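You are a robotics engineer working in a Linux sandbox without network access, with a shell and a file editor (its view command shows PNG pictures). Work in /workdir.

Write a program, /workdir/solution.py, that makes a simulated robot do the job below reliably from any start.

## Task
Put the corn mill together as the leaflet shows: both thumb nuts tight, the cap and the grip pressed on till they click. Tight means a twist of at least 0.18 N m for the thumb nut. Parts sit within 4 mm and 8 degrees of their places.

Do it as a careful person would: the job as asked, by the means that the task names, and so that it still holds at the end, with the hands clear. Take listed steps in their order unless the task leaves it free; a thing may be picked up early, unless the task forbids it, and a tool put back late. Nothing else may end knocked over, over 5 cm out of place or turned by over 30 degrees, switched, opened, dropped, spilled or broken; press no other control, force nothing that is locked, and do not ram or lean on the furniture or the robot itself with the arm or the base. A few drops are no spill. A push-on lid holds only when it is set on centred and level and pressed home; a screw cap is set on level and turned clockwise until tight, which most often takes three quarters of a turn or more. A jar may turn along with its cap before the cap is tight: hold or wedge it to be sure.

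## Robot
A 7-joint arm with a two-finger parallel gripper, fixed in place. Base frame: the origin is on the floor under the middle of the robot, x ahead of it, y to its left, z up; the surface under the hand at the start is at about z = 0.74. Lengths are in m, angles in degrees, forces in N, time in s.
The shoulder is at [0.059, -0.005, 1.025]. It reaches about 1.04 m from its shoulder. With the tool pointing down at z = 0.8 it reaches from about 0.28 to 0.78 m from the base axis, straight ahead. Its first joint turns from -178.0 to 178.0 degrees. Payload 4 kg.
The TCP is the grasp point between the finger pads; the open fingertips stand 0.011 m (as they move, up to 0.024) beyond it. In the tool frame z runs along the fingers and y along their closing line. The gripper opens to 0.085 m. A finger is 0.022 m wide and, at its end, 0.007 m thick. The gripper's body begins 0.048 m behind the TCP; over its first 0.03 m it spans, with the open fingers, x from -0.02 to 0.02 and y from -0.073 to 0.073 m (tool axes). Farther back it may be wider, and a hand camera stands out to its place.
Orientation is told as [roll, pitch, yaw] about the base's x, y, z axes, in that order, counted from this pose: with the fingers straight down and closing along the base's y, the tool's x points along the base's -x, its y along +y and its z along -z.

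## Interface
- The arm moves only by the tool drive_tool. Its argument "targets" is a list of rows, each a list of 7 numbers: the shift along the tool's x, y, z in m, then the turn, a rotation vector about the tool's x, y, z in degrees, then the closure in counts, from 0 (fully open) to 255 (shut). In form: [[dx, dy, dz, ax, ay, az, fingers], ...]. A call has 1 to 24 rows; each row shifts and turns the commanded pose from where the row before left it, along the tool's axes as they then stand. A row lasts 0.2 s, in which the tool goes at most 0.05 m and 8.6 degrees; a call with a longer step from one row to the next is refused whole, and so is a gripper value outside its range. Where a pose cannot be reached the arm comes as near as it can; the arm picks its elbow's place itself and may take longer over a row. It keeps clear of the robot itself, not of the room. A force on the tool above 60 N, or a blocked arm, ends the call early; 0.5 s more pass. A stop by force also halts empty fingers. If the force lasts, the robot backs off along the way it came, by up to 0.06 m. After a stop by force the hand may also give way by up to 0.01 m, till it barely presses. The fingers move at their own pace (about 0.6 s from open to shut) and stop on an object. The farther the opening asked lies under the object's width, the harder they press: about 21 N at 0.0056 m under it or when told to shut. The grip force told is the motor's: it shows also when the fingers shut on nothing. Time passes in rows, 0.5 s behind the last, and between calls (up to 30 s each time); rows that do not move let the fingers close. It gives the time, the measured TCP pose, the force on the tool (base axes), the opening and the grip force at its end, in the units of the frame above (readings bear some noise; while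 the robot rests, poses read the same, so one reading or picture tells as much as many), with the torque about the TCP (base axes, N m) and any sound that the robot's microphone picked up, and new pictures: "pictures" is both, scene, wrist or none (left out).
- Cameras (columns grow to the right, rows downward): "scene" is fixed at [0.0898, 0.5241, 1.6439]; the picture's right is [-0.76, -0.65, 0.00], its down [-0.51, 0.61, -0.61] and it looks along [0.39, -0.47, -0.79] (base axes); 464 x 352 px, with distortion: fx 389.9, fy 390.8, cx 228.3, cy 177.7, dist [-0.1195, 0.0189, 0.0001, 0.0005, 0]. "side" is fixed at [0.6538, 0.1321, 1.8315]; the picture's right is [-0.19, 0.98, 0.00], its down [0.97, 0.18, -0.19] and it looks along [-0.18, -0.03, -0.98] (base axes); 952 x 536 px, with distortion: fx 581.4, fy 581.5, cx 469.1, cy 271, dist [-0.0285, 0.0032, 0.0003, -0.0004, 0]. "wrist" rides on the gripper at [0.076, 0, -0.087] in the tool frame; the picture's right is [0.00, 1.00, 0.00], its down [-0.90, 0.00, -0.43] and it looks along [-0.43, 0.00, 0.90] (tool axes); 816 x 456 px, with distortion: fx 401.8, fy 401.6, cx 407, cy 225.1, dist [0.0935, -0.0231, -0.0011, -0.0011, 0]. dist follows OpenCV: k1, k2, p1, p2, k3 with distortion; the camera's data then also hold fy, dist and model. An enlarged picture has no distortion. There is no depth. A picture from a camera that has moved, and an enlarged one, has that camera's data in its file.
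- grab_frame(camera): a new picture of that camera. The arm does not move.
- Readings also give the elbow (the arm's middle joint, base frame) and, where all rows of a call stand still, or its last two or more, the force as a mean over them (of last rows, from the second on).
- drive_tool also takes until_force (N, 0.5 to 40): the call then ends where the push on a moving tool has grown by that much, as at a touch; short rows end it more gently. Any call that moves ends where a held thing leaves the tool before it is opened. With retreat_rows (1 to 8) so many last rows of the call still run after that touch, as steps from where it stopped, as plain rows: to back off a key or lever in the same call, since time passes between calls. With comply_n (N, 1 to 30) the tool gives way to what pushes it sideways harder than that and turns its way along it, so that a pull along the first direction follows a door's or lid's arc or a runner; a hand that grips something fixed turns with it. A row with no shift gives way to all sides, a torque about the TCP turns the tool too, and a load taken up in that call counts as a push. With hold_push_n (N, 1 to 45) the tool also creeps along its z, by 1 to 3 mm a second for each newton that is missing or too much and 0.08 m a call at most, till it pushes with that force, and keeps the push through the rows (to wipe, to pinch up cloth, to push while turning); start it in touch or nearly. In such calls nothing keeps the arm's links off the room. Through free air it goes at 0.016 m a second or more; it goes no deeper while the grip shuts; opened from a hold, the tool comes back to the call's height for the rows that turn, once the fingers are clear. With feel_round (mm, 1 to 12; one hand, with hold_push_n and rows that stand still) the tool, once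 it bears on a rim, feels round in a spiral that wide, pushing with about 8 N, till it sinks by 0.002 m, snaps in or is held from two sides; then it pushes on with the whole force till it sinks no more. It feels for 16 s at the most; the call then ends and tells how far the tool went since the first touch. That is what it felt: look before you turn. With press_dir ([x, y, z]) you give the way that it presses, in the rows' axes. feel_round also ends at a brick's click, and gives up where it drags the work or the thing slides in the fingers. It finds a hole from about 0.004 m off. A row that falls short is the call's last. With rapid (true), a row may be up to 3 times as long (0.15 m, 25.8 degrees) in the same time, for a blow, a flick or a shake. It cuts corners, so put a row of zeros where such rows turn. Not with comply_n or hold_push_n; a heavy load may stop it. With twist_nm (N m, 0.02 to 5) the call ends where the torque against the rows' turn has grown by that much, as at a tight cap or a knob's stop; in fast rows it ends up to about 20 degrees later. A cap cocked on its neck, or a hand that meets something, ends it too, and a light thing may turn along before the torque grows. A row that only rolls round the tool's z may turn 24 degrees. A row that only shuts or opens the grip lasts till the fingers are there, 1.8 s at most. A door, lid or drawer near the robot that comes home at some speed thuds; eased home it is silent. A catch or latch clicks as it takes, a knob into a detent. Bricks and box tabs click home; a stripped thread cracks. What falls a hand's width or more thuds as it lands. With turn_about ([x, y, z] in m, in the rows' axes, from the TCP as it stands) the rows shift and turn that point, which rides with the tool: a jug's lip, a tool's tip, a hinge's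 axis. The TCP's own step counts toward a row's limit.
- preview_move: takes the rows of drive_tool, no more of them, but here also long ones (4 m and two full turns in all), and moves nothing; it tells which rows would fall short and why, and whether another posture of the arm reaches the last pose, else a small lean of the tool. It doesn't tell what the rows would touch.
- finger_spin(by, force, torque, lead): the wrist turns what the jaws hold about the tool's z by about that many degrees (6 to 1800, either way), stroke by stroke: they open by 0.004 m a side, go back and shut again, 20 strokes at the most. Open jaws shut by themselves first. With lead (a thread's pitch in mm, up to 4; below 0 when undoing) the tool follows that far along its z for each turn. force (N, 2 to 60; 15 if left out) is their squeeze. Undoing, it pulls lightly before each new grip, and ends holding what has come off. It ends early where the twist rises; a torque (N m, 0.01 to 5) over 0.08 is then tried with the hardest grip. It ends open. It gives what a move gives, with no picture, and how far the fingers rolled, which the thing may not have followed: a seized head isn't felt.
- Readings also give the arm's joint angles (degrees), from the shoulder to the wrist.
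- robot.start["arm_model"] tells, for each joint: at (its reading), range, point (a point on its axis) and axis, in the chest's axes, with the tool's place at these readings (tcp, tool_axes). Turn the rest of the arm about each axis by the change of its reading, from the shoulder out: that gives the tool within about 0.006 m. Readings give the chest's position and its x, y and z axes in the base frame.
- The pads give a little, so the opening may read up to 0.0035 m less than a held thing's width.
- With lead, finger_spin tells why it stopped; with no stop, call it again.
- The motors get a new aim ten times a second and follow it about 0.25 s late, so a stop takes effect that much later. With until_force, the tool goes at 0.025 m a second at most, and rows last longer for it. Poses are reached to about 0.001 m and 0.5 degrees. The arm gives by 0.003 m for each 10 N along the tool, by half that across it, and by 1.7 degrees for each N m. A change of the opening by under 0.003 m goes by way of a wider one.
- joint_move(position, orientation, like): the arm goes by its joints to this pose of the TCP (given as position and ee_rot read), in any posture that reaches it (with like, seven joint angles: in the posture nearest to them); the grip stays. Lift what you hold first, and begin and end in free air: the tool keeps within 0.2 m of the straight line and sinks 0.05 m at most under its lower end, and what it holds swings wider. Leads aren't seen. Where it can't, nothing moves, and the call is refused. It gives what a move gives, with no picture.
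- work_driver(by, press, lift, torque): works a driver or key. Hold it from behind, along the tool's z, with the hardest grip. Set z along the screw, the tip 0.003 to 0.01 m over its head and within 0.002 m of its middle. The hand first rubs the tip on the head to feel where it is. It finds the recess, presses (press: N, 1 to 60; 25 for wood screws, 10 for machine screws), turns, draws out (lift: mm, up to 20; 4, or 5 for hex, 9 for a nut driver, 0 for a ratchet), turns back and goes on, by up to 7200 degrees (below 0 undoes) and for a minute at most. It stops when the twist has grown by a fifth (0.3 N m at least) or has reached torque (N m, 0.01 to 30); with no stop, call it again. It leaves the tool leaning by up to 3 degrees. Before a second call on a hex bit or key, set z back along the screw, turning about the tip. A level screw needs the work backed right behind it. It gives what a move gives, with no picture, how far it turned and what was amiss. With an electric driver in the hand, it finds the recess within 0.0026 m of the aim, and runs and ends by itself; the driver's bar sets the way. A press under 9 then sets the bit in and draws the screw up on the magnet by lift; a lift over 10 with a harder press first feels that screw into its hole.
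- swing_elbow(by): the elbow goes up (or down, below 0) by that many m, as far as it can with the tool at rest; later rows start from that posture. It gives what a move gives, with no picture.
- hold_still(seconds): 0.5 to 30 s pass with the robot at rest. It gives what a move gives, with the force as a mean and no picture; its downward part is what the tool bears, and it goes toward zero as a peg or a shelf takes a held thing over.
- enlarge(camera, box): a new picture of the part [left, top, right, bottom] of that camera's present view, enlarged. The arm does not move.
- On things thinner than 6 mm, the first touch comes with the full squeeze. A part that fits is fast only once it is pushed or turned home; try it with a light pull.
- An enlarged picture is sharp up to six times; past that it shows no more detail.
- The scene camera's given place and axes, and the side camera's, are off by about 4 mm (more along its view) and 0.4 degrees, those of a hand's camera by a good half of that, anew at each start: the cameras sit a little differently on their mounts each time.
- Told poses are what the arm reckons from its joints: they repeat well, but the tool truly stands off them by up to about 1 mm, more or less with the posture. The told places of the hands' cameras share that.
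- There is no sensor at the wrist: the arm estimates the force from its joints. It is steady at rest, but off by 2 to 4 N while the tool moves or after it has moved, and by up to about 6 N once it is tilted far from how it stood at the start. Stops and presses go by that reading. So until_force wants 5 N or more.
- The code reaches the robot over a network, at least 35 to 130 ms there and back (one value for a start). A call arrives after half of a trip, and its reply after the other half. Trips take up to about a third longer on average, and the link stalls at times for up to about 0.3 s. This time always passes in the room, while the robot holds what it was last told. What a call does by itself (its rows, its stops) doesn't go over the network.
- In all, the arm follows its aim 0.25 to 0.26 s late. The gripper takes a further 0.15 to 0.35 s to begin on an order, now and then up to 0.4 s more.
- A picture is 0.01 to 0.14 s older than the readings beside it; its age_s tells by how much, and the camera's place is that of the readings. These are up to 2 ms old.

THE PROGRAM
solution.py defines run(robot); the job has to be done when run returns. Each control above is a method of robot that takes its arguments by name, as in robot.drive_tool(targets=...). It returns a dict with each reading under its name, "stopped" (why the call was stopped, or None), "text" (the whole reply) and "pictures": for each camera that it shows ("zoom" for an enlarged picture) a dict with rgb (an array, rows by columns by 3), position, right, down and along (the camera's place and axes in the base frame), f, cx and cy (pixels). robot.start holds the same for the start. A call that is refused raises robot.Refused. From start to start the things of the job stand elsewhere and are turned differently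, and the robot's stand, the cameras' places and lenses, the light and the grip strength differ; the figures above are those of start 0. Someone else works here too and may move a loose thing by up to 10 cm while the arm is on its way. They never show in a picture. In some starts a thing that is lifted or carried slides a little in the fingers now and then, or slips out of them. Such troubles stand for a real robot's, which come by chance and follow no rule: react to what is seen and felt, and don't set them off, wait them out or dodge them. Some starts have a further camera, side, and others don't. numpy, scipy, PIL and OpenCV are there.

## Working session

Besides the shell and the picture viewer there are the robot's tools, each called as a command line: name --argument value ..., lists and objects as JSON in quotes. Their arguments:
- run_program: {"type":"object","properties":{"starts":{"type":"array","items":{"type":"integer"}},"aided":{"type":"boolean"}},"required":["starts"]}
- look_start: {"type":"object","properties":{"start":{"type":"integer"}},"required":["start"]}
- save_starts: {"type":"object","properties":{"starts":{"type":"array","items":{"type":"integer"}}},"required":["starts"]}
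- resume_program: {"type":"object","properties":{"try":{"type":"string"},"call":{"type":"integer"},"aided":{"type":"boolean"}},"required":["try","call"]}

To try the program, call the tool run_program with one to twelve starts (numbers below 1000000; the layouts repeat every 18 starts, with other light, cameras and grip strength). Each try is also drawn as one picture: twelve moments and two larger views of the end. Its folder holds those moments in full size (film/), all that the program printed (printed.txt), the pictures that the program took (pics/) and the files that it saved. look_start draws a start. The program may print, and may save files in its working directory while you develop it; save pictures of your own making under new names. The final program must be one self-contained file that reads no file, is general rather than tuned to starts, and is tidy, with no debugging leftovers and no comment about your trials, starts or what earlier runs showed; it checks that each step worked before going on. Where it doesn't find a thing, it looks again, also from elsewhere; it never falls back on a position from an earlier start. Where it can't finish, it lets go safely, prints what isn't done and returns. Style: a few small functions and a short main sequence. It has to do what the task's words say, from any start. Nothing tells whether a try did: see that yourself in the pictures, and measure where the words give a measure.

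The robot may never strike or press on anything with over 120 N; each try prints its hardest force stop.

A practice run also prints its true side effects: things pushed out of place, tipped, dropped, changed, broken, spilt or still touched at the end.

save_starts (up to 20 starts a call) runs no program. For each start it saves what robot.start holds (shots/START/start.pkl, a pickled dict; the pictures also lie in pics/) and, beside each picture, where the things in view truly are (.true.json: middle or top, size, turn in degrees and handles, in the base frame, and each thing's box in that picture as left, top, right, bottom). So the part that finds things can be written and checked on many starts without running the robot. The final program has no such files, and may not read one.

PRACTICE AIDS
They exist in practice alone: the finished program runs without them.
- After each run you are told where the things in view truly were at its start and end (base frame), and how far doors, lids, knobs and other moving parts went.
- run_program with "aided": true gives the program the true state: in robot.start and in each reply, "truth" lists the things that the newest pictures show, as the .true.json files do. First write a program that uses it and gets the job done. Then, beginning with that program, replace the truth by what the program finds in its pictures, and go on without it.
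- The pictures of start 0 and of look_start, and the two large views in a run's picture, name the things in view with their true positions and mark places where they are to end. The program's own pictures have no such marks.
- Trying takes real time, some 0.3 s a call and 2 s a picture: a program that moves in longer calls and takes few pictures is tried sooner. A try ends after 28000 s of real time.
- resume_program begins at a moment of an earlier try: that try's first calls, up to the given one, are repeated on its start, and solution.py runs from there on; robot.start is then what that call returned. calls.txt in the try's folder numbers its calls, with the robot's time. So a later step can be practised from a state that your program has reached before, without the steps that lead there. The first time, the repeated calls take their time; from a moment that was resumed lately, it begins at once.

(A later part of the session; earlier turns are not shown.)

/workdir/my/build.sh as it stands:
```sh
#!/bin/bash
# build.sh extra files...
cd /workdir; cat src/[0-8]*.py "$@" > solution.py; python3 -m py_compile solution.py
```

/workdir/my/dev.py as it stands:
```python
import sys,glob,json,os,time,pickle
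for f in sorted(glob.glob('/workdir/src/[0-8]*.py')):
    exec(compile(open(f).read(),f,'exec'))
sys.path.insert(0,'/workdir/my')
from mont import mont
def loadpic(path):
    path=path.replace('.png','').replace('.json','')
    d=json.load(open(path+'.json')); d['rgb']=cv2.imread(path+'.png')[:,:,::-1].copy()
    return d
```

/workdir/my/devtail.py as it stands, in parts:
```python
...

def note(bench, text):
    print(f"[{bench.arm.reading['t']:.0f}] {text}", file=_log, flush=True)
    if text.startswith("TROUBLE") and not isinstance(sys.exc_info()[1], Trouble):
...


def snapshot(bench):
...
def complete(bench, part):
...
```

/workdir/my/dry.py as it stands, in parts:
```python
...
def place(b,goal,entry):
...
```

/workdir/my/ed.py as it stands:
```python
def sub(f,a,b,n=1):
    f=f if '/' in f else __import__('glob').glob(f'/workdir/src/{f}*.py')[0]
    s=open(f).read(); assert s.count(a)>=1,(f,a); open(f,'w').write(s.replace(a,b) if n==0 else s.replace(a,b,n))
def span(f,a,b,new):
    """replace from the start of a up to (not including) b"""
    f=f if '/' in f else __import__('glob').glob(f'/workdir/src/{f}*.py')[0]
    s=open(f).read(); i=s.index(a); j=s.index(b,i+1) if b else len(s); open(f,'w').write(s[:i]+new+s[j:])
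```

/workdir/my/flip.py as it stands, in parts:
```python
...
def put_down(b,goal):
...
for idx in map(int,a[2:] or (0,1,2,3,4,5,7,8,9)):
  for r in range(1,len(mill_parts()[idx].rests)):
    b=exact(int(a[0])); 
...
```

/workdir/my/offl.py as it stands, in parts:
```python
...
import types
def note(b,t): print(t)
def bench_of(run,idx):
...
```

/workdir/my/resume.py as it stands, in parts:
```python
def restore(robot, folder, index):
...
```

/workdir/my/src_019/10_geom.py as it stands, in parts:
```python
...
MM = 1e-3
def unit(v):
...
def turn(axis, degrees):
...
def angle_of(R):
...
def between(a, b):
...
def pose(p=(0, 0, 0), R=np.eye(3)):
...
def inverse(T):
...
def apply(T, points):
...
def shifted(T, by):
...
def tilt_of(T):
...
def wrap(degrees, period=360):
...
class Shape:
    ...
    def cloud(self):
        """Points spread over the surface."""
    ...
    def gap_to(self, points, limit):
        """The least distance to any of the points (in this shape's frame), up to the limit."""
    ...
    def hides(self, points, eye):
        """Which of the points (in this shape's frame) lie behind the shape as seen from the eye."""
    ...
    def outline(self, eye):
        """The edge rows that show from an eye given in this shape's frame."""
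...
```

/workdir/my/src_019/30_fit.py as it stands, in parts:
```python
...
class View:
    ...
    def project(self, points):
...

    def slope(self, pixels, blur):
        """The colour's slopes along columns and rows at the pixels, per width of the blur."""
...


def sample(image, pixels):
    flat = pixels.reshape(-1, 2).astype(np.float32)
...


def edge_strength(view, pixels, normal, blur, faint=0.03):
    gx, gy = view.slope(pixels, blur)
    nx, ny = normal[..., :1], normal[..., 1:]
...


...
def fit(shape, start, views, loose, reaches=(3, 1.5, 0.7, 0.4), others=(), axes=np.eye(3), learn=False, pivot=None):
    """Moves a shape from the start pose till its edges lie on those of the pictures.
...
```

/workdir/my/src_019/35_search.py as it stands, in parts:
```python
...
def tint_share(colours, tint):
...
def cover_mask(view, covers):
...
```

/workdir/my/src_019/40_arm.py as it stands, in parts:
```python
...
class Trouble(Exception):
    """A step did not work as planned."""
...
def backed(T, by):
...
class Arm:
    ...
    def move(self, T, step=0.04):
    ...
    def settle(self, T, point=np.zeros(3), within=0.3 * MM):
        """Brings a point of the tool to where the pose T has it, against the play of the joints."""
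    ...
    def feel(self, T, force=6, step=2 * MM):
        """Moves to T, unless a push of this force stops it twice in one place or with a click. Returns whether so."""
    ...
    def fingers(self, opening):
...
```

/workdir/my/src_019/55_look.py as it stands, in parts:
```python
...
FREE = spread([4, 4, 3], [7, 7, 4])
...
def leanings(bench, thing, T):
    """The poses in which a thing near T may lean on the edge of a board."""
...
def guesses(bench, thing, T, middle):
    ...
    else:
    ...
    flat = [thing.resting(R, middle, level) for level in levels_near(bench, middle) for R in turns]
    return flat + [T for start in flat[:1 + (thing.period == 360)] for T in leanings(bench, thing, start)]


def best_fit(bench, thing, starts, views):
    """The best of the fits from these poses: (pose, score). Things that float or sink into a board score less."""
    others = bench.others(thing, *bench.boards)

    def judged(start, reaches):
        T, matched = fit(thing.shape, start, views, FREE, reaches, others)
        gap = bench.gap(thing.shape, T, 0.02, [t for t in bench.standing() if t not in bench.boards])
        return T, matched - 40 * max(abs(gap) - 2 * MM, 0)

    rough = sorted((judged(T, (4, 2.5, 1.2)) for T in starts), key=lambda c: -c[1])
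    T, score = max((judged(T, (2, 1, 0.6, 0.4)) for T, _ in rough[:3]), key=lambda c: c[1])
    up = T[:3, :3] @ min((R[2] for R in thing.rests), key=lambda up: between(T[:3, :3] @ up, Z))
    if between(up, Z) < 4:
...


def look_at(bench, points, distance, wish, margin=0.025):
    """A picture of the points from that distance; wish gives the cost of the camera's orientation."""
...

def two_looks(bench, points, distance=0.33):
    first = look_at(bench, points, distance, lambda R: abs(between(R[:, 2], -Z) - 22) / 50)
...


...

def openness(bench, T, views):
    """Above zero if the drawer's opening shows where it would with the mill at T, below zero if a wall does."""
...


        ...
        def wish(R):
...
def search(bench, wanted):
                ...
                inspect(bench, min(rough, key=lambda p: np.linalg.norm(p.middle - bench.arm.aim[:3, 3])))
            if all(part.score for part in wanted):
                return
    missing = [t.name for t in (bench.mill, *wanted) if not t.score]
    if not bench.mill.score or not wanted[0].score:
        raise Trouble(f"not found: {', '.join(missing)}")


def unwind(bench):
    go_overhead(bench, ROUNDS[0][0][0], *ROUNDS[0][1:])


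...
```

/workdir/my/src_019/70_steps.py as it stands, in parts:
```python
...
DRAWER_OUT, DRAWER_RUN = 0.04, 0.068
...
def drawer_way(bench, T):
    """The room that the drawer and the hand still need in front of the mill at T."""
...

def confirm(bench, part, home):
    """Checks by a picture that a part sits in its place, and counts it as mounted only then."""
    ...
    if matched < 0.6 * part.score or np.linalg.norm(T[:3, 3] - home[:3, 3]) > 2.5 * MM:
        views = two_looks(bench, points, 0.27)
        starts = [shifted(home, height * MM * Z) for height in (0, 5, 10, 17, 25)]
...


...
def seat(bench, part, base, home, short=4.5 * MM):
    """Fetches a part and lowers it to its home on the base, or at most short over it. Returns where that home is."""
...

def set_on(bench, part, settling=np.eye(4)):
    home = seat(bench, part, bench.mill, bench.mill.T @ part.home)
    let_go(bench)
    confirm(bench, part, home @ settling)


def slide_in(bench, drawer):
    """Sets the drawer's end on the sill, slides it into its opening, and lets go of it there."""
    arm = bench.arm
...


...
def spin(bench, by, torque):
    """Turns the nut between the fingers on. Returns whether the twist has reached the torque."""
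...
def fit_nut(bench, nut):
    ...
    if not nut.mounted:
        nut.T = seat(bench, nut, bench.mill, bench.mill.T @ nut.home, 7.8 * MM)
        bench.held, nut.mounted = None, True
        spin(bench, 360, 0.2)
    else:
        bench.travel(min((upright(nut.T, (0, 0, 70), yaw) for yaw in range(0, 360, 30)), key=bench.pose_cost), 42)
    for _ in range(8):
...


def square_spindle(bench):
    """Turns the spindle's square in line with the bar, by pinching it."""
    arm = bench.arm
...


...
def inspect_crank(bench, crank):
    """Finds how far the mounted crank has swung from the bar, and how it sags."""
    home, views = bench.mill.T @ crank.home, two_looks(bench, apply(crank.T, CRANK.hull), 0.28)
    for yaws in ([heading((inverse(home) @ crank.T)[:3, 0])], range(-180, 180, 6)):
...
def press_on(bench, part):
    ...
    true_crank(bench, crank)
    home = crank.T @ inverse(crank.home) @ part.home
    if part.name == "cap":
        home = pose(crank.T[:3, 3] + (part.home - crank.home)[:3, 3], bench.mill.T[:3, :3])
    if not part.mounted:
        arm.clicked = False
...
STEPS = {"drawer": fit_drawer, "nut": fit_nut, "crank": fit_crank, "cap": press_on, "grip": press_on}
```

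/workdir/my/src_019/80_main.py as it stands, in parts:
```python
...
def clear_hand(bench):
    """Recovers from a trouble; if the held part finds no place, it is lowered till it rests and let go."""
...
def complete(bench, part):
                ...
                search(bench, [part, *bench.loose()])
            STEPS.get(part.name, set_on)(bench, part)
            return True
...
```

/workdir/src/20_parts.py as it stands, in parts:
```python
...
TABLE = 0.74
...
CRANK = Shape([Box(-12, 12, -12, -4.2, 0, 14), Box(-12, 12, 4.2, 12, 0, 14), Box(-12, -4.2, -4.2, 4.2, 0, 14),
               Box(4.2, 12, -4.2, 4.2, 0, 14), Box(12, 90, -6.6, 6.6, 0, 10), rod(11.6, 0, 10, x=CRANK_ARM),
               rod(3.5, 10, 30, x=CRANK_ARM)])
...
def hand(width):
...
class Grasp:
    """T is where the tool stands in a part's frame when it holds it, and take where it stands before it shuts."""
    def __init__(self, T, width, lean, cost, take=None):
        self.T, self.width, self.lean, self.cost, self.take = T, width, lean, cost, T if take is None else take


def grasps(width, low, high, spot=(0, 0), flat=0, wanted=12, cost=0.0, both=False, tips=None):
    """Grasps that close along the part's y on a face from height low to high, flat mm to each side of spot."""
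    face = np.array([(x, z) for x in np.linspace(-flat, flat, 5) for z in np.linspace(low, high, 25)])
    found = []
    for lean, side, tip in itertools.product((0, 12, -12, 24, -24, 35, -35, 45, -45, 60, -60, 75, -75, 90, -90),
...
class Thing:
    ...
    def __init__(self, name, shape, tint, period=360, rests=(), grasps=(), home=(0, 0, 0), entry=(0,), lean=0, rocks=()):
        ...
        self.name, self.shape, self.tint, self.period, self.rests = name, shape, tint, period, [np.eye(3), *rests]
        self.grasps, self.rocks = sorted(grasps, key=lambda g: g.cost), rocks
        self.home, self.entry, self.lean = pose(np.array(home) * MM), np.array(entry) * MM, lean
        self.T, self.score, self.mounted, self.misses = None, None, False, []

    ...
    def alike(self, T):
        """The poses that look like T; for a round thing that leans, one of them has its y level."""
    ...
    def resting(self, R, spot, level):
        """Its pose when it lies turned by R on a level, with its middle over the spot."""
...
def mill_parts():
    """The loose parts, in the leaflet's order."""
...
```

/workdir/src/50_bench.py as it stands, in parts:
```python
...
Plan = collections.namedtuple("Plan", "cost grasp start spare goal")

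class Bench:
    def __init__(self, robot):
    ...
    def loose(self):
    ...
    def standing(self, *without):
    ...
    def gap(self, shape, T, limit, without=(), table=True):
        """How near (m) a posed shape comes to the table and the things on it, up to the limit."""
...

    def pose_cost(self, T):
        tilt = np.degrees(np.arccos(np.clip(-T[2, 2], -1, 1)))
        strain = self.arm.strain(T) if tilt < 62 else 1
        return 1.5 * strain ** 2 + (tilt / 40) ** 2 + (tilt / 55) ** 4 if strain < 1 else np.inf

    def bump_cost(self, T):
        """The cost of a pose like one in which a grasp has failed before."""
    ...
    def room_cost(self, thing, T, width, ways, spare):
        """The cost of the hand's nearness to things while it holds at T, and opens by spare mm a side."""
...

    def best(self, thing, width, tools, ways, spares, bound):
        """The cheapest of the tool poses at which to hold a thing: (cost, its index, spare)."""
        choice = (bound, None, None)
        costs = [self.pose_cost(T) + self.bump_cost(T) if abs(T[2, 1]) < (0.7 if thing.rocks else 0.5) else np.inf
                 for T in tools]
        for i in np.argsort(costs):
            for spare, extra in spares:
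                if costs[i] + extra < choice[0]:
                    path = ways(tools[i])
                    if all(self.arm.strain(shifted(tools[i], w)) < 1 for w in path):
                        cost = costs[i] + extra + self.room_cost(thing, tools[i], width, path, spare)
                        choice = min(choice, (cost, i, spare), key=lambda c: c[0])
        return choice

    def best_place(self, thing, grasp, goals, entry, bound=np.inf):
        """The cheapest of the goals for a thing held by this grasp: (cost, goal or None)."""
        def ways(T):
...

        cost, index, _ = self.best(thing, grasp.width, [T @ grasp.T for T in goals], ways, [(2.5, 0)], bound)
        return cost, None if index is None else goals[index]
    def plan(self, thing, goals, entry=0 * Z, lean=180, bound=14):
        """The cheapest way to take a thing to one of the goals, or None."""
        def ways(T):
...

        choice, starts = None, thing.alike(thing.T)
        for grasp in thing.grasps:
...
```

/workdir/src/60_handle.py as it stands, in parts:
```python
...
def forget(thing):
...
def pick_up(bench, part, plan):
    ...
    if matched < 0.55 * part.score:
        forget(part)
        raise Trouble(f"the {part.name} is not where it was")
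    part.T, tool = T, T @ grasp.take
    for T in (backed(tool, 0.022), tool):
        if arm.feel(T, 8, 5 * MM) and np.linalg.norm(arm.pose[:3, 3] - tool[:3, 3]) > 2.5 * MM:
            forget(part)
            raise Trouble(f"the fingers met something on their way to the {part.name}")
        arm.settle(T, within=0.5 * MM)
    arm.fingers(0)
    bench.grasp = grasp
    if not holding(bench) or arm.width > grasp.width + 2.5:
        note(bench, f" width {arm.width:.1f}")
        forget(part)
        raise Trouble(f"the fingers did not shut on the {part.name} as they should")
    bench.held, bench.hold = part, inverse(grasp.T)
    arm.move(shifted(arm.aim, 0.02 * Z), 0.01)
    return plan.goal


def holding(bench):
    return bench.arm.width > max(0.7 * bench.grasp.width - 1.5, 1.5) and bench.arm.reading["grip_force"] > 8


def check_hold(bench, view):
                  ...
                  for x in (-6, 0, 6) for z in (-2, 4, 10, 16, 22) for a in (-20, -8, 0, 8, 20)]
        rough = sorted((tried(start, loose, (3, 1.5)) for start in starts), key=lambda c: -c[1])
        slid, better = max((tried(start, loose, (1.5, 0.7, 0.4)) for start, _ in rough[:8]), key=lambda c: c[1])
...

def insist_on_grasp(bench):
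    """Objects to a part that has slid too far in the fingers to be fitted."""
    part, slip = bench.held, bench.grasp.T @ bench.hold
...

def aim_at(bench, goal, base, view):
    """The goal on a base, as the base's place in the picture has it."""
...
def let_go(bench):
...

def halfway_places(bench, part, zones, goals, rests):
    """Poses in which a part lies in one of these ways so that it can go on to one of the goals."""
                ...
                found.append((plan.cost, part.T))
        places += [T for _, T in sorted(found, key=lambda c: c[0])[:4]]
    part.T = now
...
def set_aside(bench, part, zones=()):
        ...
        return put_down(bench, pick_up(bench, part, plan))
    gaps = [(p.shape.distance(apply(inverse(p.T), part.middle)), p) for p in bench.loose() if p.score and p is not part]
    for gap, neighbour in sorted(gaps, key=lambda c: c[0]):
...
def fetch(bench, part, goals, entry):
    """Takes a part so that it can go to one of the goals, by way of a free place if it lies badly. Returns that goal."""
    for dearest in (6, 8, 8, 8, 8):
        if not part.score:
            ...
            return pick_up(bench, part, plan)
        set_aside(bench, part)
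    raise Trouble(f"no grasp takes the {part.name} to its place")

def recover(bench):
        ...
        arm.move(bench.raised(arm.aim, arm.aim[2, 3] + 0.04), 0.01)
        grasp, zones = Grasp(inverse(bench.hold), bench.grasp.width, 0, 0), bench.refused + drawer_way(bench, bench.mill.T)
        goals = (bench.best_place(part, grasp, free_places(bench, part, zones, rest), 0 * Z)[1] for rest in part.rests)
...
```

```bash
cd /workdir && pkill -f my/flip.py; python3 - <<'E'
import sys; sys.path.insert(0,'my')
from ed import *
span('50','    def pose_cost(self, T):','    def bump_cost','''    def pose_cost(self, T):
        strain = self.arm.strain(T) if slant_cost(T) < np.inf else 1
        return 1.5 * strain ** 2 + slant_cost(T) if strain < 1 else np.inf

''')
span('50','    def best(self, thing','    def best_place','''    def best(self, thing, width, tools, ways, spares, bound):
        """The cheapest of the tool poses at which to hold a thing: (cost, its index, spare)."""
        choice, costs = (bound, None, None), slant_cost(tools, thing.roll)
        for i in np.flatnonzero(costs < bound):
            costs[i] = self.pose_cost(tools[i]) + self.bump_cost(tools[i])
        for i, (spare, extra) in itertools.product(np.argsort(costs), spares):
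            if costs[i] + extra < choice[0]:
                path = ways(tools[i])
                if all(self.arm.strain(shifted(tools[i], w)) < 1 for w in path):
                    cost = costs[i] + extra + self.room_cost(thing, tools[i], width, path, spare)
                    choice = min(choice, (cost, i, spare), key=lambda c: c[0])
        return choice

''')
sub('50',"[T @ grasp.T for T in goals], ways","np.reshape(goals, (-1, 4, 4)) @ grasp.T, ways")
span('50','        choice, starts = None, thing.alike(thing.T)',None,'''        choice, starts, goals = None, np.array(thing.alike(thing.T)), np.reshape(goals, (-1, 4, 4))
        for grasp in thing.grasps:
            spent = grasp.cost + slant_cost(goals @ grasp.T, thing.roll).min(initial=np.inf)
            if spent < bound and abs(grasp.lean) <= lean and grasp.misses(thing.shape, 3.5):
                spares = [(7, 0)] * grasp.misses(thing.shape, 7) + [(3.5, 0.6)]
                taking, index, spare = self.best(thing, grasp.width, starts @ grasp.take, ways, spares, bound - spent)
                if index is not None:
                    putting, goal = self.best_place(thing, grasp, goals, entry, bound - grasp.cost - taking)
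                    if goal is not None:
                        bound = grasp.cost + taking + putting
                        choice = Plan(bound, grasp, starts[index], spare, goal)
        return choice


''')
sub('50','''class Bench:''','''def slant_cost(tools, roll=90):
    """What it costs to have the tool slant in these poses; its closing line may be roll degrees off level."""
    tilt = np.degrees(np.arccos(np.clip(-tools[..., 2, 2], -1, 1)))
    allowed = (tilt < 62) & (np.abs(tools[..., 2, 1]) <= np.sin(np.radians(roll)))
    return np.where(allowed, (tilt / 40) ** 2 + (tilt / 55) ** 4, np.inf)


class Bench:''')
sub('20',"        self.grasps, self.rocks = sorted(grasps, key=lambda g: g.cost), rocks","        self.grasps, self.rocks, self.roll = sorted(grasps, key=lambda g: g.cost), rocks, 44 if rocks else 30")
sub('20','''cost, T if take is None else take
''','''cost, T if take is None else take

    @functools.cache
    def misses(self, shape, spare):
        """Whether the hand is clear of the shape while it is open by spare mm a side."""
        return bool(hand(min(round(self.width + 2 * spare), 85)).gap_to(apply(inverse(self.take), shape.cloud), MM) >= MM)
''')
E
cat > /tmp/a.py <<'E'
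import sys; sys.argv=sys.argv[:1]
exec(open('/workdir/my/dry.py').read().split('for s in map(int,args)')[0])
for p in mill_parts(): print(p.name,len(p.grasps),sum(g.misses(p.shape,3.5) for g in p.grasps),sum(g.misses(p.shape,7) for g in p.grasps))
E
export OMP_NUM_THREADS=1 OPENBLAS_NUM_THREADS=1; time python3 /tmp/a.py;  (timeout 400 python3 my/flip.py 18 x > /tmp/f1.txt 2>&1 &) ; timeout 400 python3 my/flip.py 21 x > /tmp/f2.txt 2>&1; cat /tmp/f1.txt /tmp/f2.txt
```

```text
drawer 11352 7300 7730
ring 613 613 613
spindle 335 335 335
hopper 971 529 623
bar 7318 4518 5678
nut 464 464 464
nut 464 464 464
crank 4364 2556 3562
cap 350 350 350
grip 279 279 279
0 drawer 1 tilt 90 at [ 0.41 -0.01] mill 0.25: drawer(1.7,L90,w40,t0>42)*48 drawer(0.2,w56) 10s
0 drawer 2 tilt 90 at [0.35 0.25] mill 0.32: drawer(1.5,L90,w40,t0>42)*48 drawer(0.2,w56)*0 drawer(0.2,w56) 11s
0 drawer 3 tilt 180 at [0.45 0.04] mill 0.20: drawer(0.4,L180,w56,t12>12)*180 drawer(4.5,L180,w56,t45>45)*90 drawer(4.5,L-45,w56,t45>45)*0 drawer(0.2,w56) 68s
0 drawer 4 tilt 90 at [ 0.37 -0.18] mill 0.39: drawer(6.0,L90,w40,t45>58)*48 drawer(0.2,w56) 14s
0 ring 1 tilt 90 at [ 0.43 -0.04] mill 0.25: ring(4.7,L-45,t47>45)*0 ring(0.9) 4s
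0 spindle 1 tilt 97 at [0.39 0.25] mill 0.29: spindle(8.8,L60,t37>60)*0 spindle(0.3) 1s
0 hopper 1 tilt 65 at [0.65 0.32] mill 0.21: hopper(2.2,L-24,t42>24) 1s
0 hopper 2 tilt 180 at [0.38 0.05] mill 0.26: hopper(0.4,L180,t12>12)*180 hopper(9.5,L180,t60>55)*65 hopper(2.1,L-24,t41>24) 8s
0 bar 1 tilt 90 at [0.44 0.35] mill 0.31: bar(1.2,L90,t0>38)*52 bar(0.1) 2s
0 nut 1 tilt 90 at [0.35 0.37] mill 0.39: nut(5.8,L45,t45>45)*0 nut(0.4) 3s
0 nut 2 tilt 180 at [0.5  0.12] mill 0.14: TROUBLE no way to take hold of the nut 85s
0 crank 1 tilt 90 at [0.45 0.15] mill 0.19: crank(2.3,L90,w10,t0>42)*48 crank(0.2,w24) 6s
0 crank 2 tilt 90 at [0.37 0.11] mill 0.26: crank(2.6,L90,w10,t12>43)*48 crank(0.1,w24) 4s
3 drawer 1 tilt 90 at [ 0.3  -0.35] mill 0.26: ['nut'] nut(0.1)*0 drawer(1.5,L90,w40,t0>42)*48 drawer(0.2,w56)*0 drawer(0.2,w56)*0 drawer(0.2,w56)*0 drawer(0.2,w56)*0 TROUBLE no grasp takes the drawer to its place 12s
3 drawer 2 tilt 90 at [ 0.37 -0.63] mill 0.27: ['nut'] nut(0.1)*0 drawer(1.5,L90,w40,t0>42)*48 drawer(0.2,w56)*0 drawer(0.2,w56) 8s
3 drawer 3 tilt 180 at [ 0.51 -0.21] mill 0.22: ['nut'] nut(0.1)*0 drawer(4.6,L180,w56,t35>55)*90 drawer(4.4,L-45,w56,t45>45)*0 drawer(0.2,w56) 30s
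3 drawer 4 tilt 90 at [ 0.5  -0.18] mill 0.26: ['nut'] nut(0.1)*0 drawer(4.5,L-45,w56,t45>45)*0 drawer(0.2,w56) 6s
3 ring 1 tilt 90 at [ 0.33 -0.48] mill 0.23: ring(2.6,L-75,t15>15)*90 ring(4.4,L45,t45>45)*0 ring(0.9) 17s
3 spindle 1 tilt 97 at [ 0.39 -0.62] mill 0.25: spindle(5.0,L-90,t7>7)*97 spindle(7.5,L-45,t52>45)*0 spindle(0.3) 5s
3 hopper 1 tilt 65 at [ 0.44 -0.17] mill 0.28: hopper(2.1,L-24,t41>24) 0s
3 hopper 2 tilt 180 at [ 0.73 -0.16] mill 0.32: hopper(9.4,L180,t60>55)*65 hopper(2.1,L-24,t41>24) 3s
3 bar 1 tilt 90 at [ 0.69 -0.17] mill 0.29: bar(1.2,L90,t0>38)*52 bar(0.1) 2s
3 nut 1 tilt 90 at [ 0.26 -0.57] mill 0.33: nut(7.1,L60,t30>60)*0 nut(0.4) 2s
3 nut 2 tilt 180 at [ 0.31 -0.26] mill 0.29: TROUBLE no way to take hold of the nut 60s
3 crank 1 tilt 90 at [ 0.44 -0.3 ] mill 0.16: crank(2.3,L90,w10,t0>42)*48 crank(0.1,w24) 3s
3 crank 2 tilt 90 at [ 0.68 -0.31] mill 0.17: crank(2.5,L90,w10,t0>42)*48 crank(0.1,w24) 4s
3 crank 3 tilt 171 at [ 0.4  -0.25] mill 0.23: crank(5.5,L180,w24,t44>55)*90 crank(5.6,L35,w13.2,t55>35) 88s
3 crank 4 tilt 90 at [ 0.44 -0.26] mill 0.20: crank(7.1,L90,w10,t45>58)*48 crank(0.1,w24) 12s
3 cap 1 tilt 90 at [ 0.32 -0.32] mill 0.26: cap(7.2,L-35,t55>35)*0 cap(0.1) 4s
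3 grip 1 tilt 84 at [ 0.41 -0.17] mill 0.29: grip(5.8,L-24,t60>24) 1s
real	0m33.967s
user	0m33.916s
sys	0m0.028s
```

```bash
cd /workdir && pkill -f my/flip.py; cat > /tmp/a.py <<'E'
exec(open('/workdir/my/dev.py').read())
p=mill_parts()[5]
T=p.resting(p.rests[2],np.zeros(3),0); L=[p.resting(p.rests[1]@turn(Z,a),np.zeros(3),0) for a in (0,180)]
for g in p.grasps:
    if g.lean==180:
        t=T@g.T; tilt=between(t[:3,2],-Z)
        if 28<tilt<62:
            low=min(apply(t,hand(w).hull)[:,2].min() for w in (28,35))
            l2=[(round(between((l@g.T)[:3,2],-Z)),round(1000*min(apply(l@g.T,hand(w).hull)[:,2].min() for w in (28,33)),1)) for l in L]
            if low>-0.002: print(round(tilt),round(g.cost,2),round(low*1000,1),min(l2))
E
python3 /tmp/a.py | head -50
```

```text
35 1.42 -1.8 (55, np.float64(-20.3))
35 1.42 -1.8 (55, np.float64(-1.2))
35 1.78 -1.5 (55, np.float64(-17.9))
35 1.78 -1.5 (55, np.float64(1.3))
35 2.03 0.2 (55, np.float64(-20.3))
35 2.03 0.2 (55, np.float64(-1.2))
35 2.05 -1.8 (55, np.float64(-14.6))
35 2.05 -1.8 (55, np.float64(4.5))
45 2.35 -0.3 (45, np.float64(0.8))
45 2.35 -0.3 (45, np.float64(0.8))
35 2.38 0.5 (55, np.float64(-17.9))
35 2.38 0.5 (55, np.float64(1.3))
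35 2.63 2.2 (55, np.float64(-20.3))
35 2.63 2.2 (55, np.float64(-1.2))
45 2.7 -0.4 (45, np.float64(2.9))
45 2.7 -0.4 (45, np.float64(2.9))
45 2.95 1.7 (45, np.float64(0.8))
45 2.95 1.7 (45, np.float64(0.8))
60 3.1 -1.0 (30, np.float64(4.5))
60 3.33 -1.6 (30, np.float64(6.0))
60 3.58 1.0 (30, np.float64(4.5))
```

```bash
cd /workdir && python3 - <<'E'
import sys; sys.path.insert(0,'my')
from ed import *
sub('60',"        places += [T for _, T in sorted(found, key=lambda c: c[0])[:4]]","        places += [shifted(T, 2 * MM * Z) for _, T in sorted(found, key=lambda c: c[0])[:4]]")
E
cat > /tmp/a.py <<'E'
import sys; sys.argv=sys.argv[:1]+['21','x','0']
s=open('/workdir/my/flip.py').read().replace("range(1,len(mill_parts()[idx].rests))","(1,)")
exec(s)
print(b.mill.T.round(2),[(q.name,(inverse(b.mill.T)@q.T)[:3,3].round(3)) for q in b.parts], b.leaflet.T.round(2))
pl=b.plan(p,goals,OUT:=DRAWER_RUN*out,35,30); print(pl and (pl.cost,pl.grasp.lean,pl.grasp.width))
for g in p.grasps[:6]: print(g.cost,g.lean,b.best_place(p,g,goals,OUT)[0],b.pose_cost(goals[0]@g.T),b.pose_cost(p.T@g.T), b.plan(p,[p.T]).cost)
E
python3 /tmp/a.py
```

```text
3 drawer 1 tilt 90 at [ 0.3  -0.35] mill 0.26: ['nut'] nut(0.1)*0 drawer(1.5,L90,w40,t0>42)*48 drawer(0.2,w56)*0 drawer(0.2,w56)*0 drawer(0.2,w56)*0 drawer(0.2,w56)*0 TROUBLE no grasp takes the drawer to its place 12s
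[[-0.68  0.73 -0.    0.55]
 [-0.73 -0.68 -0.   -0.43]
 [-0.   -0.    1.    0.74]
 [ 0.    0.    0.    1.  ]] [('drawer', array([ 0.343, -0.295,  0.   ])), ('ring', array([-0.206, -0.126,  0.012])), ('spindle', array([-0.307, -0.071,  0.012])), ('hopper', array([-0.297,  0.065,  0.012])), ('bar', array([ 0.361, -0.116,  0.012])), ('nut', array([ 0.37 , -0.019,  0.012])), ('nut', array([-0.24 , -0.248, -0.   ])), ('crank', array([0.15 , 0.062, 0.012])), ('cap', array([ 0.179, -0.228,  0.011])), ('grip', array([ 0.117, -0.144,  0.   ]))] [[-0.67  0.64  0.37  0.64]
 [-0.74 -0.58 -0.34 -0.54]
 [-0.   -0.5   0.87  0.74]
 [ 0.    0.    0.    1.  ]]
None
0.1 90 inf inf inf 0.22
0.1 90 inf inf inf 0.22
0.1 90 inf inf inf 0.22
0.1 90 inf inf inf 0.22
0.12 90 inf inf inf 0.22
0.12 90 inf inf inf 0.22
```

```bash
cd /workdir && python3 - <<'E'
import sys; sys.path.insert(0,'my')
from ed import *
span('60','def halfway_places','    gaps = [','''def leading_on(bench, part, places, *onward):
    """The best few of the places from which a part can go on; onward holds the terms of that plan."""
    now, found = part.T, []
    for part.T in places:
        if len(found) < 8 and (plan := bench.plan(part, *onward)):
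            found.append((plan.cost, shifted(part.T, 2 * MM * Z)))
    part.T = now
    return [T for _, T in sorted(found, key=lambda c: c[0])[:4]]


def way_up(bench, part, zones, onward):
    """The plan that stands a part upright on a free place, or else brings it a step nearer to that."""
    places = free_places(bench, part, zones)
    if onward and tilt_of(part.T) < 3:
        places = leading_on(bench, part, places, *onward) or places
    plan = bench.plan(part, places)
    if plan or tilt_of(part.T) < 45:
        return plan
    places += [T for R in part.rocks for T in free_places(bench, part, zones, R)]
    lying = min(part.rests, key=lambda R: between(R[2], part.T[2, :3]))
    for rests in (part.rests[1:], [lying], []):
        if plan := bench.plan(part, places):
            return plan
        places = [T for R in rests for T in leading_on(bench, part, free_places(bench, part, zones, R), places)]


def set_aside(bench, part, zones=(), onward=()):
    """Stands a part upright on a free place, or lays it halfway there, or moves a neighbour that hems it in."""
    zones = [*zones, *bench.refused, *drawer_way(bench, bench.mill.T)]
    if plan := way_up(bench, part, zones, onward):
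        return put_down(bench, pick_up(bench, part, plan))
''')
sub('60',"        set_aside(bench, part)\n","        set_aside(bench, part, onward=(goals, entry, part.lean, 8))\n")
sub('60',"for dearest in (6, 8, 8, 8, 8):","for dearest in (6, 8, 8, 8, 8, 8):")
E
export OMP_NUM_THREADS=1 OPENBLAS_NUM_THREADS=1; (timeout 1500 python3 my/flip.py 18 x 5 7 8 9 > /tmp/f1.txt 2>&1;  timeout 1500 python3 my/flip.py 28 x >> /tmp/f1.txt 2>&1) & (timeout 1500 python3 my/flip.py 21 x 0 5 > /tmp/f2.txt 2>&1; timeout 1500 python3 my/flip.py 32 x >> /tmp/f2.txt 2>&1) & sleep 1; echo started
```

```text
started
```

```bash
cd /workdir && cat > src/37_heap.py <<'E'
class Heap:
    """The search for a part that lies anyhow on or against other things, by the edges that those leave unexplained."""
    CELL, SIZE = 4 * MM, 160

    def __init__(self, part, middle, views, others):
        self.part, self.middle, self.views, self.luck = part, middle, views, np.random.default_rng()
        points = np.vstack([apply(T, shape.cloud) for shape, T in others])
        heights = np.full((self.SIZE, self.SIZE), TABLE, np.float32)
        np.maximum.at(heights, self.cells(points), points[:, 2])
        self.heights = cv2.morphologyEx(heights, cv2.MORPH_CLOSE, np.ones((3, 3)))
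        self.clues = [self.unexplained(view, others) for view in views]
        lengths = part.shape.edges[:, 13] * (1 + 2 * part.shape.edges[:, 12])
        self.rows = self.luck.choice(part.shape.edges, 300, p=lengths / lengths.sum())

    def cells(self, points):
        cells = np.rint((points[..., :2] - self.middle[:2]) / self.CELL).astype(int) + self.SIZE // 2
        return tuple(np.moveaxis(np.clip(cells, 0, self.SIZE - 1), -1, 0))

    def unexplained(self, view, others):
        """For eight directions, how far (pixels) the nearest such edge of the part's tint lies."""
        gx, gy = view.gradients(0.8)
        edges = (cv2.Canny(gx, gy, 250, 500, L2gradient=True) > 0) & ~cover_mask(view, view.covers)
        known = np.zeros(edges.shape, np.uint8)
        for shape, T in others:
            for pixel in view.project(apply(T, shape.outline(apply(inverse(T), view.T[:3, 3]))[:, :3]))[0]:
                cv2.circle(known, np.clip(pixel, -9, 999).astype(int).tolist(), 3, 1, -1)
        edges &= (known == 0) & (cv2.dilate(tint_share(view.rgb, self.part.tint), np.ones((5, 5))) > 0.5)
        runs = np.degrees(np.angle(((gx + 1j * gy) ** 2).sum(2))) / 2 + 90
        return np.array([cv2.distanceTransform(np.uint8(~edges | (np.abs(wrap(runs - 22.5 * k, 180)) > 20)), cv2.DIST_L2, 3)
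                         for k in range(8)])

    def support(self, R, spots, width):
        """How well the part's edges are borne out when it is turned by each R, with its middle at each spot."""
        rows, total = self.rows, 0
        for view, clues in zip(self.views, self.clues):
            toward, middle = view.T[:3, :3].T @ R, apply(inverse(view.T), spots)
            x, y, z = np.moveaxis(toward @ (rows[:, :3] - self.part.shape.middle).T + middle[..., None], 1, 0)
            run, eye = toward[:, :2] @ rows[:, 3:6].T, -(unit(middle)[:, None] @ toward)[:, 0]
            a, b = eye @ rows[:, 6:9].T, eye @ rows[:, 9:12].T
            weight = np.where(rows[:, 12] > 0, np.maximum(a, b) > 0, np.abs(a + b) < 0.4) * np.hypot(run[:, 0], run[:, 1])
            column, row = (np.clip(v / z * view.f + c, 0, n - 1).astype(int) for v, c, n in zip((x, y), view.centre, view.size))
            off = clues[np.rint(np.arctan2(run[:, 1], run[:, 0]) * 8 / np.pi).astype(int) % 8, row, column] * z / view.f
            total = total + (weight * (np.exp(-0.5 * (off / width) ** 2) - 0.3)).sum(1)
        return total

    def strewn(self, count, reach):
        """Turns and spots of the part, dropped at random within reach of the middle."""
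        luck, shape = self.luck, self.part.shape
        tips = luck.normal(size=(count, 3)) * luck.choice([0.03, 0.15, 0.4, 1.5], (count, 1))
        R = (Rotation.from_rotvec(luck.uniform(0, 2 * np.pi, (count, 1)) * Z) * Rotation.from_rotvec(tips)).as_matrix() \
            @ luck.choice([np.eye(3), *self.part.rests], count)
        spots = self.middle + luck.uniform(-reach, reach, (count, 3)) * [1, 1, 0]
        points = (luck.choice(shape.cloud, 150) - shape.middle) @ R.transpose(0, 2, 1) + spots[:, None]
        lifts = np.sort(self.heights[self.cells(points)] - points[..., 2], 1)
        return R, spots + lifts[np.arange(count), luck.choice([-1, -4, -12], count), None] * Z

    def guesses(self, reach):
        """The likeliest poses: the best of many random ones, each improved by small changes."""
        batches = [self.strewn(2000, reach) for _ in range(25)]
        scores = np.concatenate([self.support(*batch, 5 * MM) for batch in batches])
        R, spots = (np.concatenate(values) for values in zip(*batches))
        for width, count in ((5, 400), (4, 400), (3, 200), (3, 200), (2, 100), (2, 50), (1.5, 30), (1.5, 12)):
            best = np.argsort(-scores)[:count]
            R, spots, scores = R[best], spots[best], np.full(count, -np.inf)
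            for size in np.r_[0, self.luck.uniform(0.3, 1.2, 20)] * width * MM:
                tips = Rotation.from_rotvec(self.luck.normal(size=(count, 3)) * size / self.part.shape.radius)
                tried = tips.as_matrix() @ R, spots + self.luck.normal(size=(count, 3)) * size
                found = self.support(*tried, width * MM)
                better = found > scores
                R[better], spots[better], scores[better] = tried[0][better], tried[1][better], found[better]
        return [pose(spot - turned @ self.part.shape.middle, turned) for turned, spot in zip(R, spots)]


E
python3 - <<'E'
import sys; sys.path.insert(0,'my')
from ed import *
span('30','    def slope(self, pixels, blur):','def sample(','''    def gradients(self, blur):
        """The colour's slopes along columns and rows, in 1/8000 per width of the blur."""
        if blur not in self.slopes:
            soft = cv2.GaussianBlur(np.log(self.rgb.astype(np.float32) + 25), (0, 0), blur)
            self.slopes[blur] = [cv2.Sobel(soft, -1, *d, scale=1000 * np.hypot(blur, 0.9)).astype(np.int16)
                                 for d in ((1, 0), (0, 1))]
        return self.slopes[blur]


''')
sub('30',"    gx, gy = view.slope(pixels, blur)","    gx, gy = (sample(g, pixels) / np.float32(8000) for g in view.gradients(blur))")
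sub('20',"self.T, self.score, self.mounted, self.misses = None, None, False, []","self.T, self.score, self.mounted, self.misses, self.fell = None, None, False, [], None")
sub('55','''    return flat + [T for start in flat[:1 + (thing.period == 360)] for T in leanings(bench, thing, start)]''',
'''    leaning = [T for start in flat[:1 + (thing.period == 360)] for T in leanings(bench, thing, start)]
    return [*flat, *leaning, pose(middle - T[:3, :3] @ thing.shape.middle, T[:3, :3])]''')
span('55','def best_fit(','    rough = sorted','''def best_fit(bench, thing, starts, views):
    """The best of the fits from these poses: (pose, score). Things that float or sink into others score less."""
    others = bench.others(thing, *bench.boards)
    vague = [t for t in bench.standing(*bench.boards) if not t.score or t is thing]
    twins = [p.middle for p in bench.standing(*vague) if p.shape is thing.shape]

    def judged(start, reaches):
        T, matched = fit(thing.shape, start, views, FREE, reaches, others)
        taken = any(np.linalg.norm(apply(T, thing.shape.middle) - twin) < 0.01 for twin in twins)
        return T, matched - 40 * max(abs(bench.gap(thing.shape, T, 0.02, vague)) - 2 * MM, 0) - taken

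''')
span('55','def two_looks(','def openness','''def two_looks(bench, part, T, distance=0.33):
    """Two pictures of a part at T, from sides on which little hides it."""
    points, others = apply(T, part.shape.hull), bench.others(part, *bench.scenery)
    spots = apply(T, part.shape.cloud[::len(part.shape.cloud) // 40])

    @functools.cache
    def hidden(along):
        eye = points.mean(0) - distance * np.array(along)
        return np.any([shape.hides(apply(inverse(at), spots), apply(inverse(at), eye)) for shape, at in others], 0).mean()

    def look(wish):
        return look_at(bench, points, distance, lambda R: wish(R[:, 2]) + 4 * hidden(tuple(R[:, 2].round(3))))

    first = look(lambda along: abs(between(along, -Z) - 22) / 50)
    return [first, look(lambda along: max(0, 40 - between(along, first.T[:3, 2])) / 10)]


def inspect(bench, part):
    """Looks closely at a roughly found part; it may turn out to be its like, or nothing."""
    rough, middle, views = part.T, part.middle, two_looks(bench, part, part.T)
    kinds = {p.shape: p for p in [*bench.loose(), part] if p is part or p.tint == part.tint == "brass" and not p.score}
    part.T = None
    (T, score), found = max(((best_fit(bench, p, guesses(bench, p, rough, middle), views), p) for p in kinds.values()),
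                            key=lambda c: c[0][1])
    if score < part.good + 0.1:
        starts = Heap(part, middle, views, bench.others(part)).guesses(0.03)
        (T, score), found = max(((T, score), found), (best_fit(bench, part, starts, views), part), key=lambda c: c[0][1])
    note(bench, f"inspect {part.name}: {found.name} {score:.2f} at {T[:3, 3].round(3)} tilt {tilt_of(T):.0f}")
    if score < found.good:
        part.misses.append((middle, 0.02))
    else:
        part.T, found.T, found.score = found.T, T, score
        bench.footing.append(T[:3, 3])


def rummage(bench, part, middle):
    """Looks from all sides for a part that may have fallen on or against something near a spot, or into its place."""
    middle, home = np.r_[middle[:2], TABLE + 0.08], bench.mill.T @ part.home
    points = middle + np.array(list(itertools.product((-0.13, 0.13), (-0.13, 0.13), (-0.08, 0.08))))
    views = [look_at(bench, points, 0.38, lambda R: between(R[:, 2], turn(Z, azimuth) @ [0.6, 0, -1]) / 15)
             for azimuth in (-110, -30, 30, 110)]
    starts = Heap(part, middle, views, bench.others(part)).guesses(0.15)
    T, score = best_fit(bench, part, starts + [shifted(home, height * MM * Z) for height in (0, 6, 17)], views)
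    note(bench, f"rummage {part.name} {score:.2f} at {((inverse(bench.mill.T) @ T)[:3, 3] / MM).round()} tilt {tilt_of(T):.0f}", (part, middle, views))
    if score > 0.6 * part.good:
        part.T = T
        inspect(bench, part)


''')
sub('20',"        self.home, self.entry, self.lean =","        self.good = 0.38 if name in (\"spindle\", \"drawer\") else 0.5\n        self.home, self.entry, self.lean =")
sub('55','''            if all(part.score for part in wanted):
                return
''','''            if all(part.score for part in wanted):
                return
        for part in wanted[:1] if bench.mill.score else ():
            aside = part.fell is not None and np.linalg.norm((part.fell - bench.mill.middle)[:2]) > 0.1
            for spot in [part.fell] * aside + [bench.mill.middle]:
                if not part.score:
                    rummage(bench, part, spot)
        if all(part.score for part in wanted):
            return
''')
sub('70',"two_looks(bench, points, 0.27)","two_looks(bench, part, home, 0.27)")
sub('70',"two_looks(bench, apply(crank.T, CRANK.hull), 0.28)","two_looks(bench, crank, crank.T, 0.28)")
sub('80',"def note(bench, text):","def note(bench, text, data=None):")
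sub('my/devtail.py',"def note(bench, text):\n","def note(bench, text, data=None):\n    if data:\n        pickle.dump((snapshot(bench), bench.parts.index(data[0]), data[1], [(v.rgb, v.told, v.f, v.centre, v.covers[0][1], bench.arm.width) for v in data[2]]), open(f\"heap{bench.arm.reading['t']:.0f}.pkl\", \"wb\"))\n")
sub('my/offl.py',"def note(b,t): print(t)","def note(b,t,d=None): print(t)")
E
cat /tmp/f1.txt /tmp/f2.txt
```

```text
0 nut 1 tilt 90 at [0.58 0.24] mill 0.14: TROUBLE no way to take hold of the nut 34s
0 nut 2 tilt 180 at [0.39 0.39] mill 0.38: nut(6.5,L180,t45>45)*90 nut(5.2,L45,t45>45)*0 nut(0.4) 11s
0 crank 1 tilt 90 at [ 0.41 -0.01] mill 0.25: crank(2.6,L90,w10,t12>43)*48 crank(1.3,w24) 4s
0 crank 2 tilt 90 at [0.35 0.25] mill 0.32: crank(2.4,L90,w10,t0>42)*48 crank(0.1,w24) 3s
3 drawer 1 tilt 90 at [ 0.3  -0.35] mill 0.26: ['nut'] nut(0.1)*0 drawer(1.5,L90,w40,t0>42)*48 drawer(0.2,w56)*0 drawer(0.2,w56) 12s
3 drawer 2 tilt 90 at [ 0.37 -0.63] mill 0.27: ['nut'] nut(0.1)*0 drawer(1.5,L90,w40,t0>42)*48 drawer(0.2,w56)*0 drawer(0.2,w56) 13s
3 drawer 3 tilt 180 at [ 0.51 -0.21] mill 0.22: ['nut'] nut(0.1)*0 drawer(4.6,L180,w56,t35>55)*90 drawer(4.5,L-45,w56,t45>45)*0 drawer(0.2,w56) 32s
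3 drawer 4 tilt 90 at [ 0.5  -0.18] mill 0.26: ['nut'] nut(0.1)*0 drawer(4.5,L-45,w56,t45>45)*0 drawer(0.2,w56) 6s
3 nut 1 tilt 90 at [ 0.46 -0.24] mill 0.21: nut(3.6,L180,t15>15)*90 nut(5.2,L45,t45>45)*0 nut(0.4) 14s
3 nut 2 tilt 180 at [ 0.33 -0.48] mill 0.23: nut(7.3,L180,t45>45)*90 nut(5.9,L-45,t45>45)*0 nut(0.4) 16s
14 drawer 1 tilt 90 at [0.49 0.07] mill 0.21: ['nut'] nut(0.1)*0 drawer(1.5,L90,w40,t0>42)*48 drawer(3.8,L12,w56,t12>12) 12s
```

```bash
cd /workdir && python3 - <<'E'
import sys; sys.path.insert(0,'my')
from ed import *
span('60','    part.T, tool = T, T @ grasp.take','def holding','''    part.T, tool = T, T @ grasp.take
    bench.bumps.append(tool)
    for T in (backed(tool, 0.022), tool):
        if arm.feel(T, 8, 5 * MM) and np.linalg.norm(arm.pose[:3, 3] - tool[:3, 3]) > 2.5 * MM:
            forget(part)
            raise Trouble(f"the fingers met something on their way to the {part.name}")
        arm.settle(T, within=0.5 * MM)
    arm.fingers(0)
    bench.grasp = grasp
    if not holding(bench) or arm.width > grasp.width + 2.5:
        note(bench, f" width {arm.width:.1f}")
        forget(part)
        raise Trouble(f"the fingers did not shut on the {part.name} as they should")
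    bench.held, bench.hold = part, inverse(grasp.T)
    arm.move(shifted(arm.aim, 0.02 * Z), 0.01)
    bench.bumps.pop()
    return plan.goal


''')
span('60','def insist_on_grasp(bench):','def aim_at','''def present_grasp(bench):
    return Grasp(inverse(bench.hold), bench.grasp.width, 0, 0)


def insist_on_grasp(bench, goal, entry):
    """Objects to a part that has slid so far in the fingers that the hand cannot take it to its goal."""
    slip = bench.grasp.T @ bench.hold
    degrees, aside = (7, 7 * MM) if bench.held.shape.radius > 0.035 else (4, 2.5 * MM)
    slid = max(tilt_of(slip) / degrees, np.linalg.norm(slip[:2, 3]) / aside)
    if slid > 2 or slid > 1 and bench.best_place(bench.held, present_grasp(bench), [goal], entry)[1] is None:
        raise Trouble(f"the {bench.held.name} has slid in the fingers")


''')
sub('60',"grasp, zones = Grasp(inverse(bench.hold), bench.grasp.width, 0, 0), bench.refused","grasp, zones = present_grasp(bench), bench.refused")
sub('60','''            forget(part)
        bench.held = None''','''            forget(part)
            part.fell = apply(arm.pose @ bench.hold, part.shape.middle)
        bench.held = None''')
sub('70',"        insist_on_grasp(bench)\n        aim","        insist_on_grasp(bench, goal, part.entry[0] * up)\n        aim")
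sub('70',"    insist_on_grasp(bench)\n    tool","    insist_on_grasp(bench, goal, DRAWER_RUN * out)\n    tool")
span('70','def set_on(','def slide_in','''def set_on(bench, part, settling=np.eye(4)):
    if not part.mounted:
        home = seat(bench, part, bench.mill, home_of(bench, part))
        let_go(bench)
        confirm(bench, part, home @ settling)


''')
sub('70','def confirm(','''def home_of(bench, part):
    """Where a part belongs; the cap and the grip go by the crank, which sags."""
    crank = bench.parts[7]
    if part.name == "cap":
        return pose(crank.T[:3, 3] + (part.home - crank.home)[:3, 3], bench.mill.T[:3, :3])
    return (crank.T @ inverse(crank.home) if part.name == "grip" else bench.mill.T) @ part.home


def in_place(bench, part):
    """Whether a part is found in its place, or so far in it that only turning or pushing it home is left."""
    off = inverse(home_of(bench, part)) @ part.T
    x, y, z = off[:3, 3] / MM
    if part.name == "drawer":
        return abs(x) < 5 and -70 < y < 4 and abs(z) < 8 and angle_of(off) < 9
    over = {"nut": 8, "cap": 6, "grip": 12}.get(part.name, 3)
    return np.hypot(x, y) < 3 and -3.5 < z < over and tilt_of(off) < 6


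def confirm(''')
sub('70','''        nut.T = seat(bench, nut, bench.mill, bench.mill.T @ nut.home, 7.8 * MM)
        bench.held, nut.mounted = None, True
        spin(bench, 360, 0.2)
    else:
''','''        nut.T = seat(bench, nut, bench.mill, home_of(bench, nut), 7.8 * MM)
        bench.held, nut.mounted = None, True
        if np.linalg.norm(bench.hold[:2, 3]) < 1.5 * MM and tilt_of(bench.hold) > 177:
            spin(bench, 360, 0.2)
        else:
            arm.fingers(42)
    else:
        nut.T = home_of(bench, nut)
''')
sub('70','''    square_spindle(bench)
    set_on(''','''    if not crank.mounted:
        square_spindle(bench)
    set_on(''')
sub('70','''    home = crank.T @ inverse(crank.home) @ part.home
    if part.name == "cap":
        home = pose(crank.T[:3, 3] + (part.home - crank.home)[:3, 3], bench.mill.T[:3, :3])
''','''    home = home_of(bench, part)
''')
sub('80',"            STEPS.get(","            part.mounted = part.mounted or in_place(bench, part)\n            STEPS.get(")
E
cat > /tmp/t.py <<'E'


def run(robot):
    b = restore(robot, "019_start86", 1)
    b.arm.aim = b.arm.pose; b.arm.opening = 0
    p = b.parts[1]; p.fell = b.arm.pose[:3, 3]; forget(p)
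    clear_hand(b)
    print(complete(b, p), complete(b, b.parts[2]))
E
my/build.sh my/devtail.py my/resume.py /tmp/t.py; awk '$2>=316 && $2<=324' runs/019_start86/calls.txt; cat /tmp/f1.txt /tmp/f2.txt | grep -c . ; grep TROUBLE /tmp/f?.txt
```

```text
177 320.7 s drive_tool
178 322.0 s drive_tool
179 323.5 s drive_tool
19
/tmp/f1.txt:0 nut 1 tilt 90 at [0.58 0.24] mill 0.14: TROUBLE no way to take hold of the nut 34s
```

resume_program --try "019_start86" --call 177

```text
start 86: the program ran to its end; ended at 1070 s after 451 calls; force stops 0; side effects: none; picture: runs/021_start86/film.png
truly, at the start (base frame, m): mill body middle [0.692, 0.024, 0.825], turned -88.0 degrees; meal drawer middle [0.743, 0.237, 0.772], turned 128.0 degrees; burr ring middle [0.48, 0.237, 0.753], turned -48.0 degrees; burr spindle middle [0.545, 0.143, 0.803], turned 170.0 degrees; copper hopper middle [0.771, 0.408, 0.772], turned 138.0 degrees; bridge bar middle [0.73, -0.205, 0.757], turned -137.0 degrees; mill crank middle [0.536, -0.076, 0.755], turned 13.0 degrees; thumb nut middle [0.522, -0.003, 0.747], turned 84.0 degrees; thumb nut middle [0.623, -0.287, 0.759], turned 39.0 degrees; spindle cap middle [0.502, -0.192, 0.749], turned -4.0 degrees; crank grip middle [0.701, -0.1, 0.773], turned 80.0 degrees; crank board middle [0.665, -0.21, 0.746], turned -90.0 degrees; checked napkin middle [0.74, -0.452, 0.758], its own corners [[0.793, -0.419, 0.741], [0.826, -0.475, 0.763], [0.743, -0.515, 0.741], [0.646, -0.356, 0.741]], 24% lying open
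truly, at the end (base frame, m): mill body middle [0.692, 0.024, 0.825], turned -88.0 degrees; meal drawer middle [0.667, 0.023, 0.774], turned -88.0 degrees; burr ring middle [0.691, 0.023, 0.835], turned -133.0 degrees; burr spindle middle [0.542, 0.192, 0.815], turned -149.0 degrees; copper hopper middle [0.771, 0.408, 0.772], turned 138.0 degrees; bridge bar middle [0.73, -0.205, 0.757], turned -137.0 degrees; mill crank middle [0.536, -0.076, 0.755], turned 13.0 degrees; thumb nut middle [0.507, -0.302, 0.747], turned 42.0 degrees; thumb nut middle [0.623, -0.287, 0.759], turned 39.0 degrees; spindle cap middle [0.502, -0.192, 0.749], turned -4.0 degrees; crank grip middle [0.701, -0.1, 0.773], turned 80.0 degrees
[345] TROUBLE BUG TROUBLE can't multiply sequence by non-int of type 'numpy.bool'
[372] TROUBLE BUG TROUBLE can't multiply sequence by non-int of type 'numpy.bool'
[410] TROUBLE BUG TROUBLE can't multiply sequence by non-int of type 'numpy.bool'
[443] TROUBLE BUG TROUBLE can't multiply sequence by non-int of type 'numpy.bool'
[467] TROUBLE BUG TROUBLE can't multiply sequence by non-int of type 'numpy.bool'
[504] TROUBLE BUG TROUBLE can't multiply sequence by non-int of type 'numpy.bool'
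[532] TROUBLE BUG TROUBLE can't multiply sequence by non-int of type 'numpy.bool'
[557] TROUBLE BUG TROUBLE can't multiply sequence by non-int of type 'numpy.bool'
[728] TROUBLE the spindle has slid in the fingers
[739] TROUBLE in recovery: the spindle found no level place
[744] TROUBLE in recovery: the spindle found no level place
[897] TROUBLE the arm was stopped: stopped in row 16: the held thing left the tool; the commande
[931] TROUBLE BUG TROUBLE can't multiply sequence by non-int of type 'numpy.bool'
[958] TROUBLE BUG TROUBLE can't multiply sequence by non-int of type 'numpy.bool'
[984] TROUBLE BUG TROUBLE can't multiply sequence by non-int of type 'numpy.bool'
[1009] TROUBLE BUG TROUBLE can't multiply sequence by non-int of type 'numpy.bool'
[1034] TROUBLE BUG TROUBLE can't multiply sequence by non-int of type 'numpy.bool'
[1060] TROUBLE BUG TROUBLE can't multiply sequence by non-int of type 'numpy.bool'
False False
```

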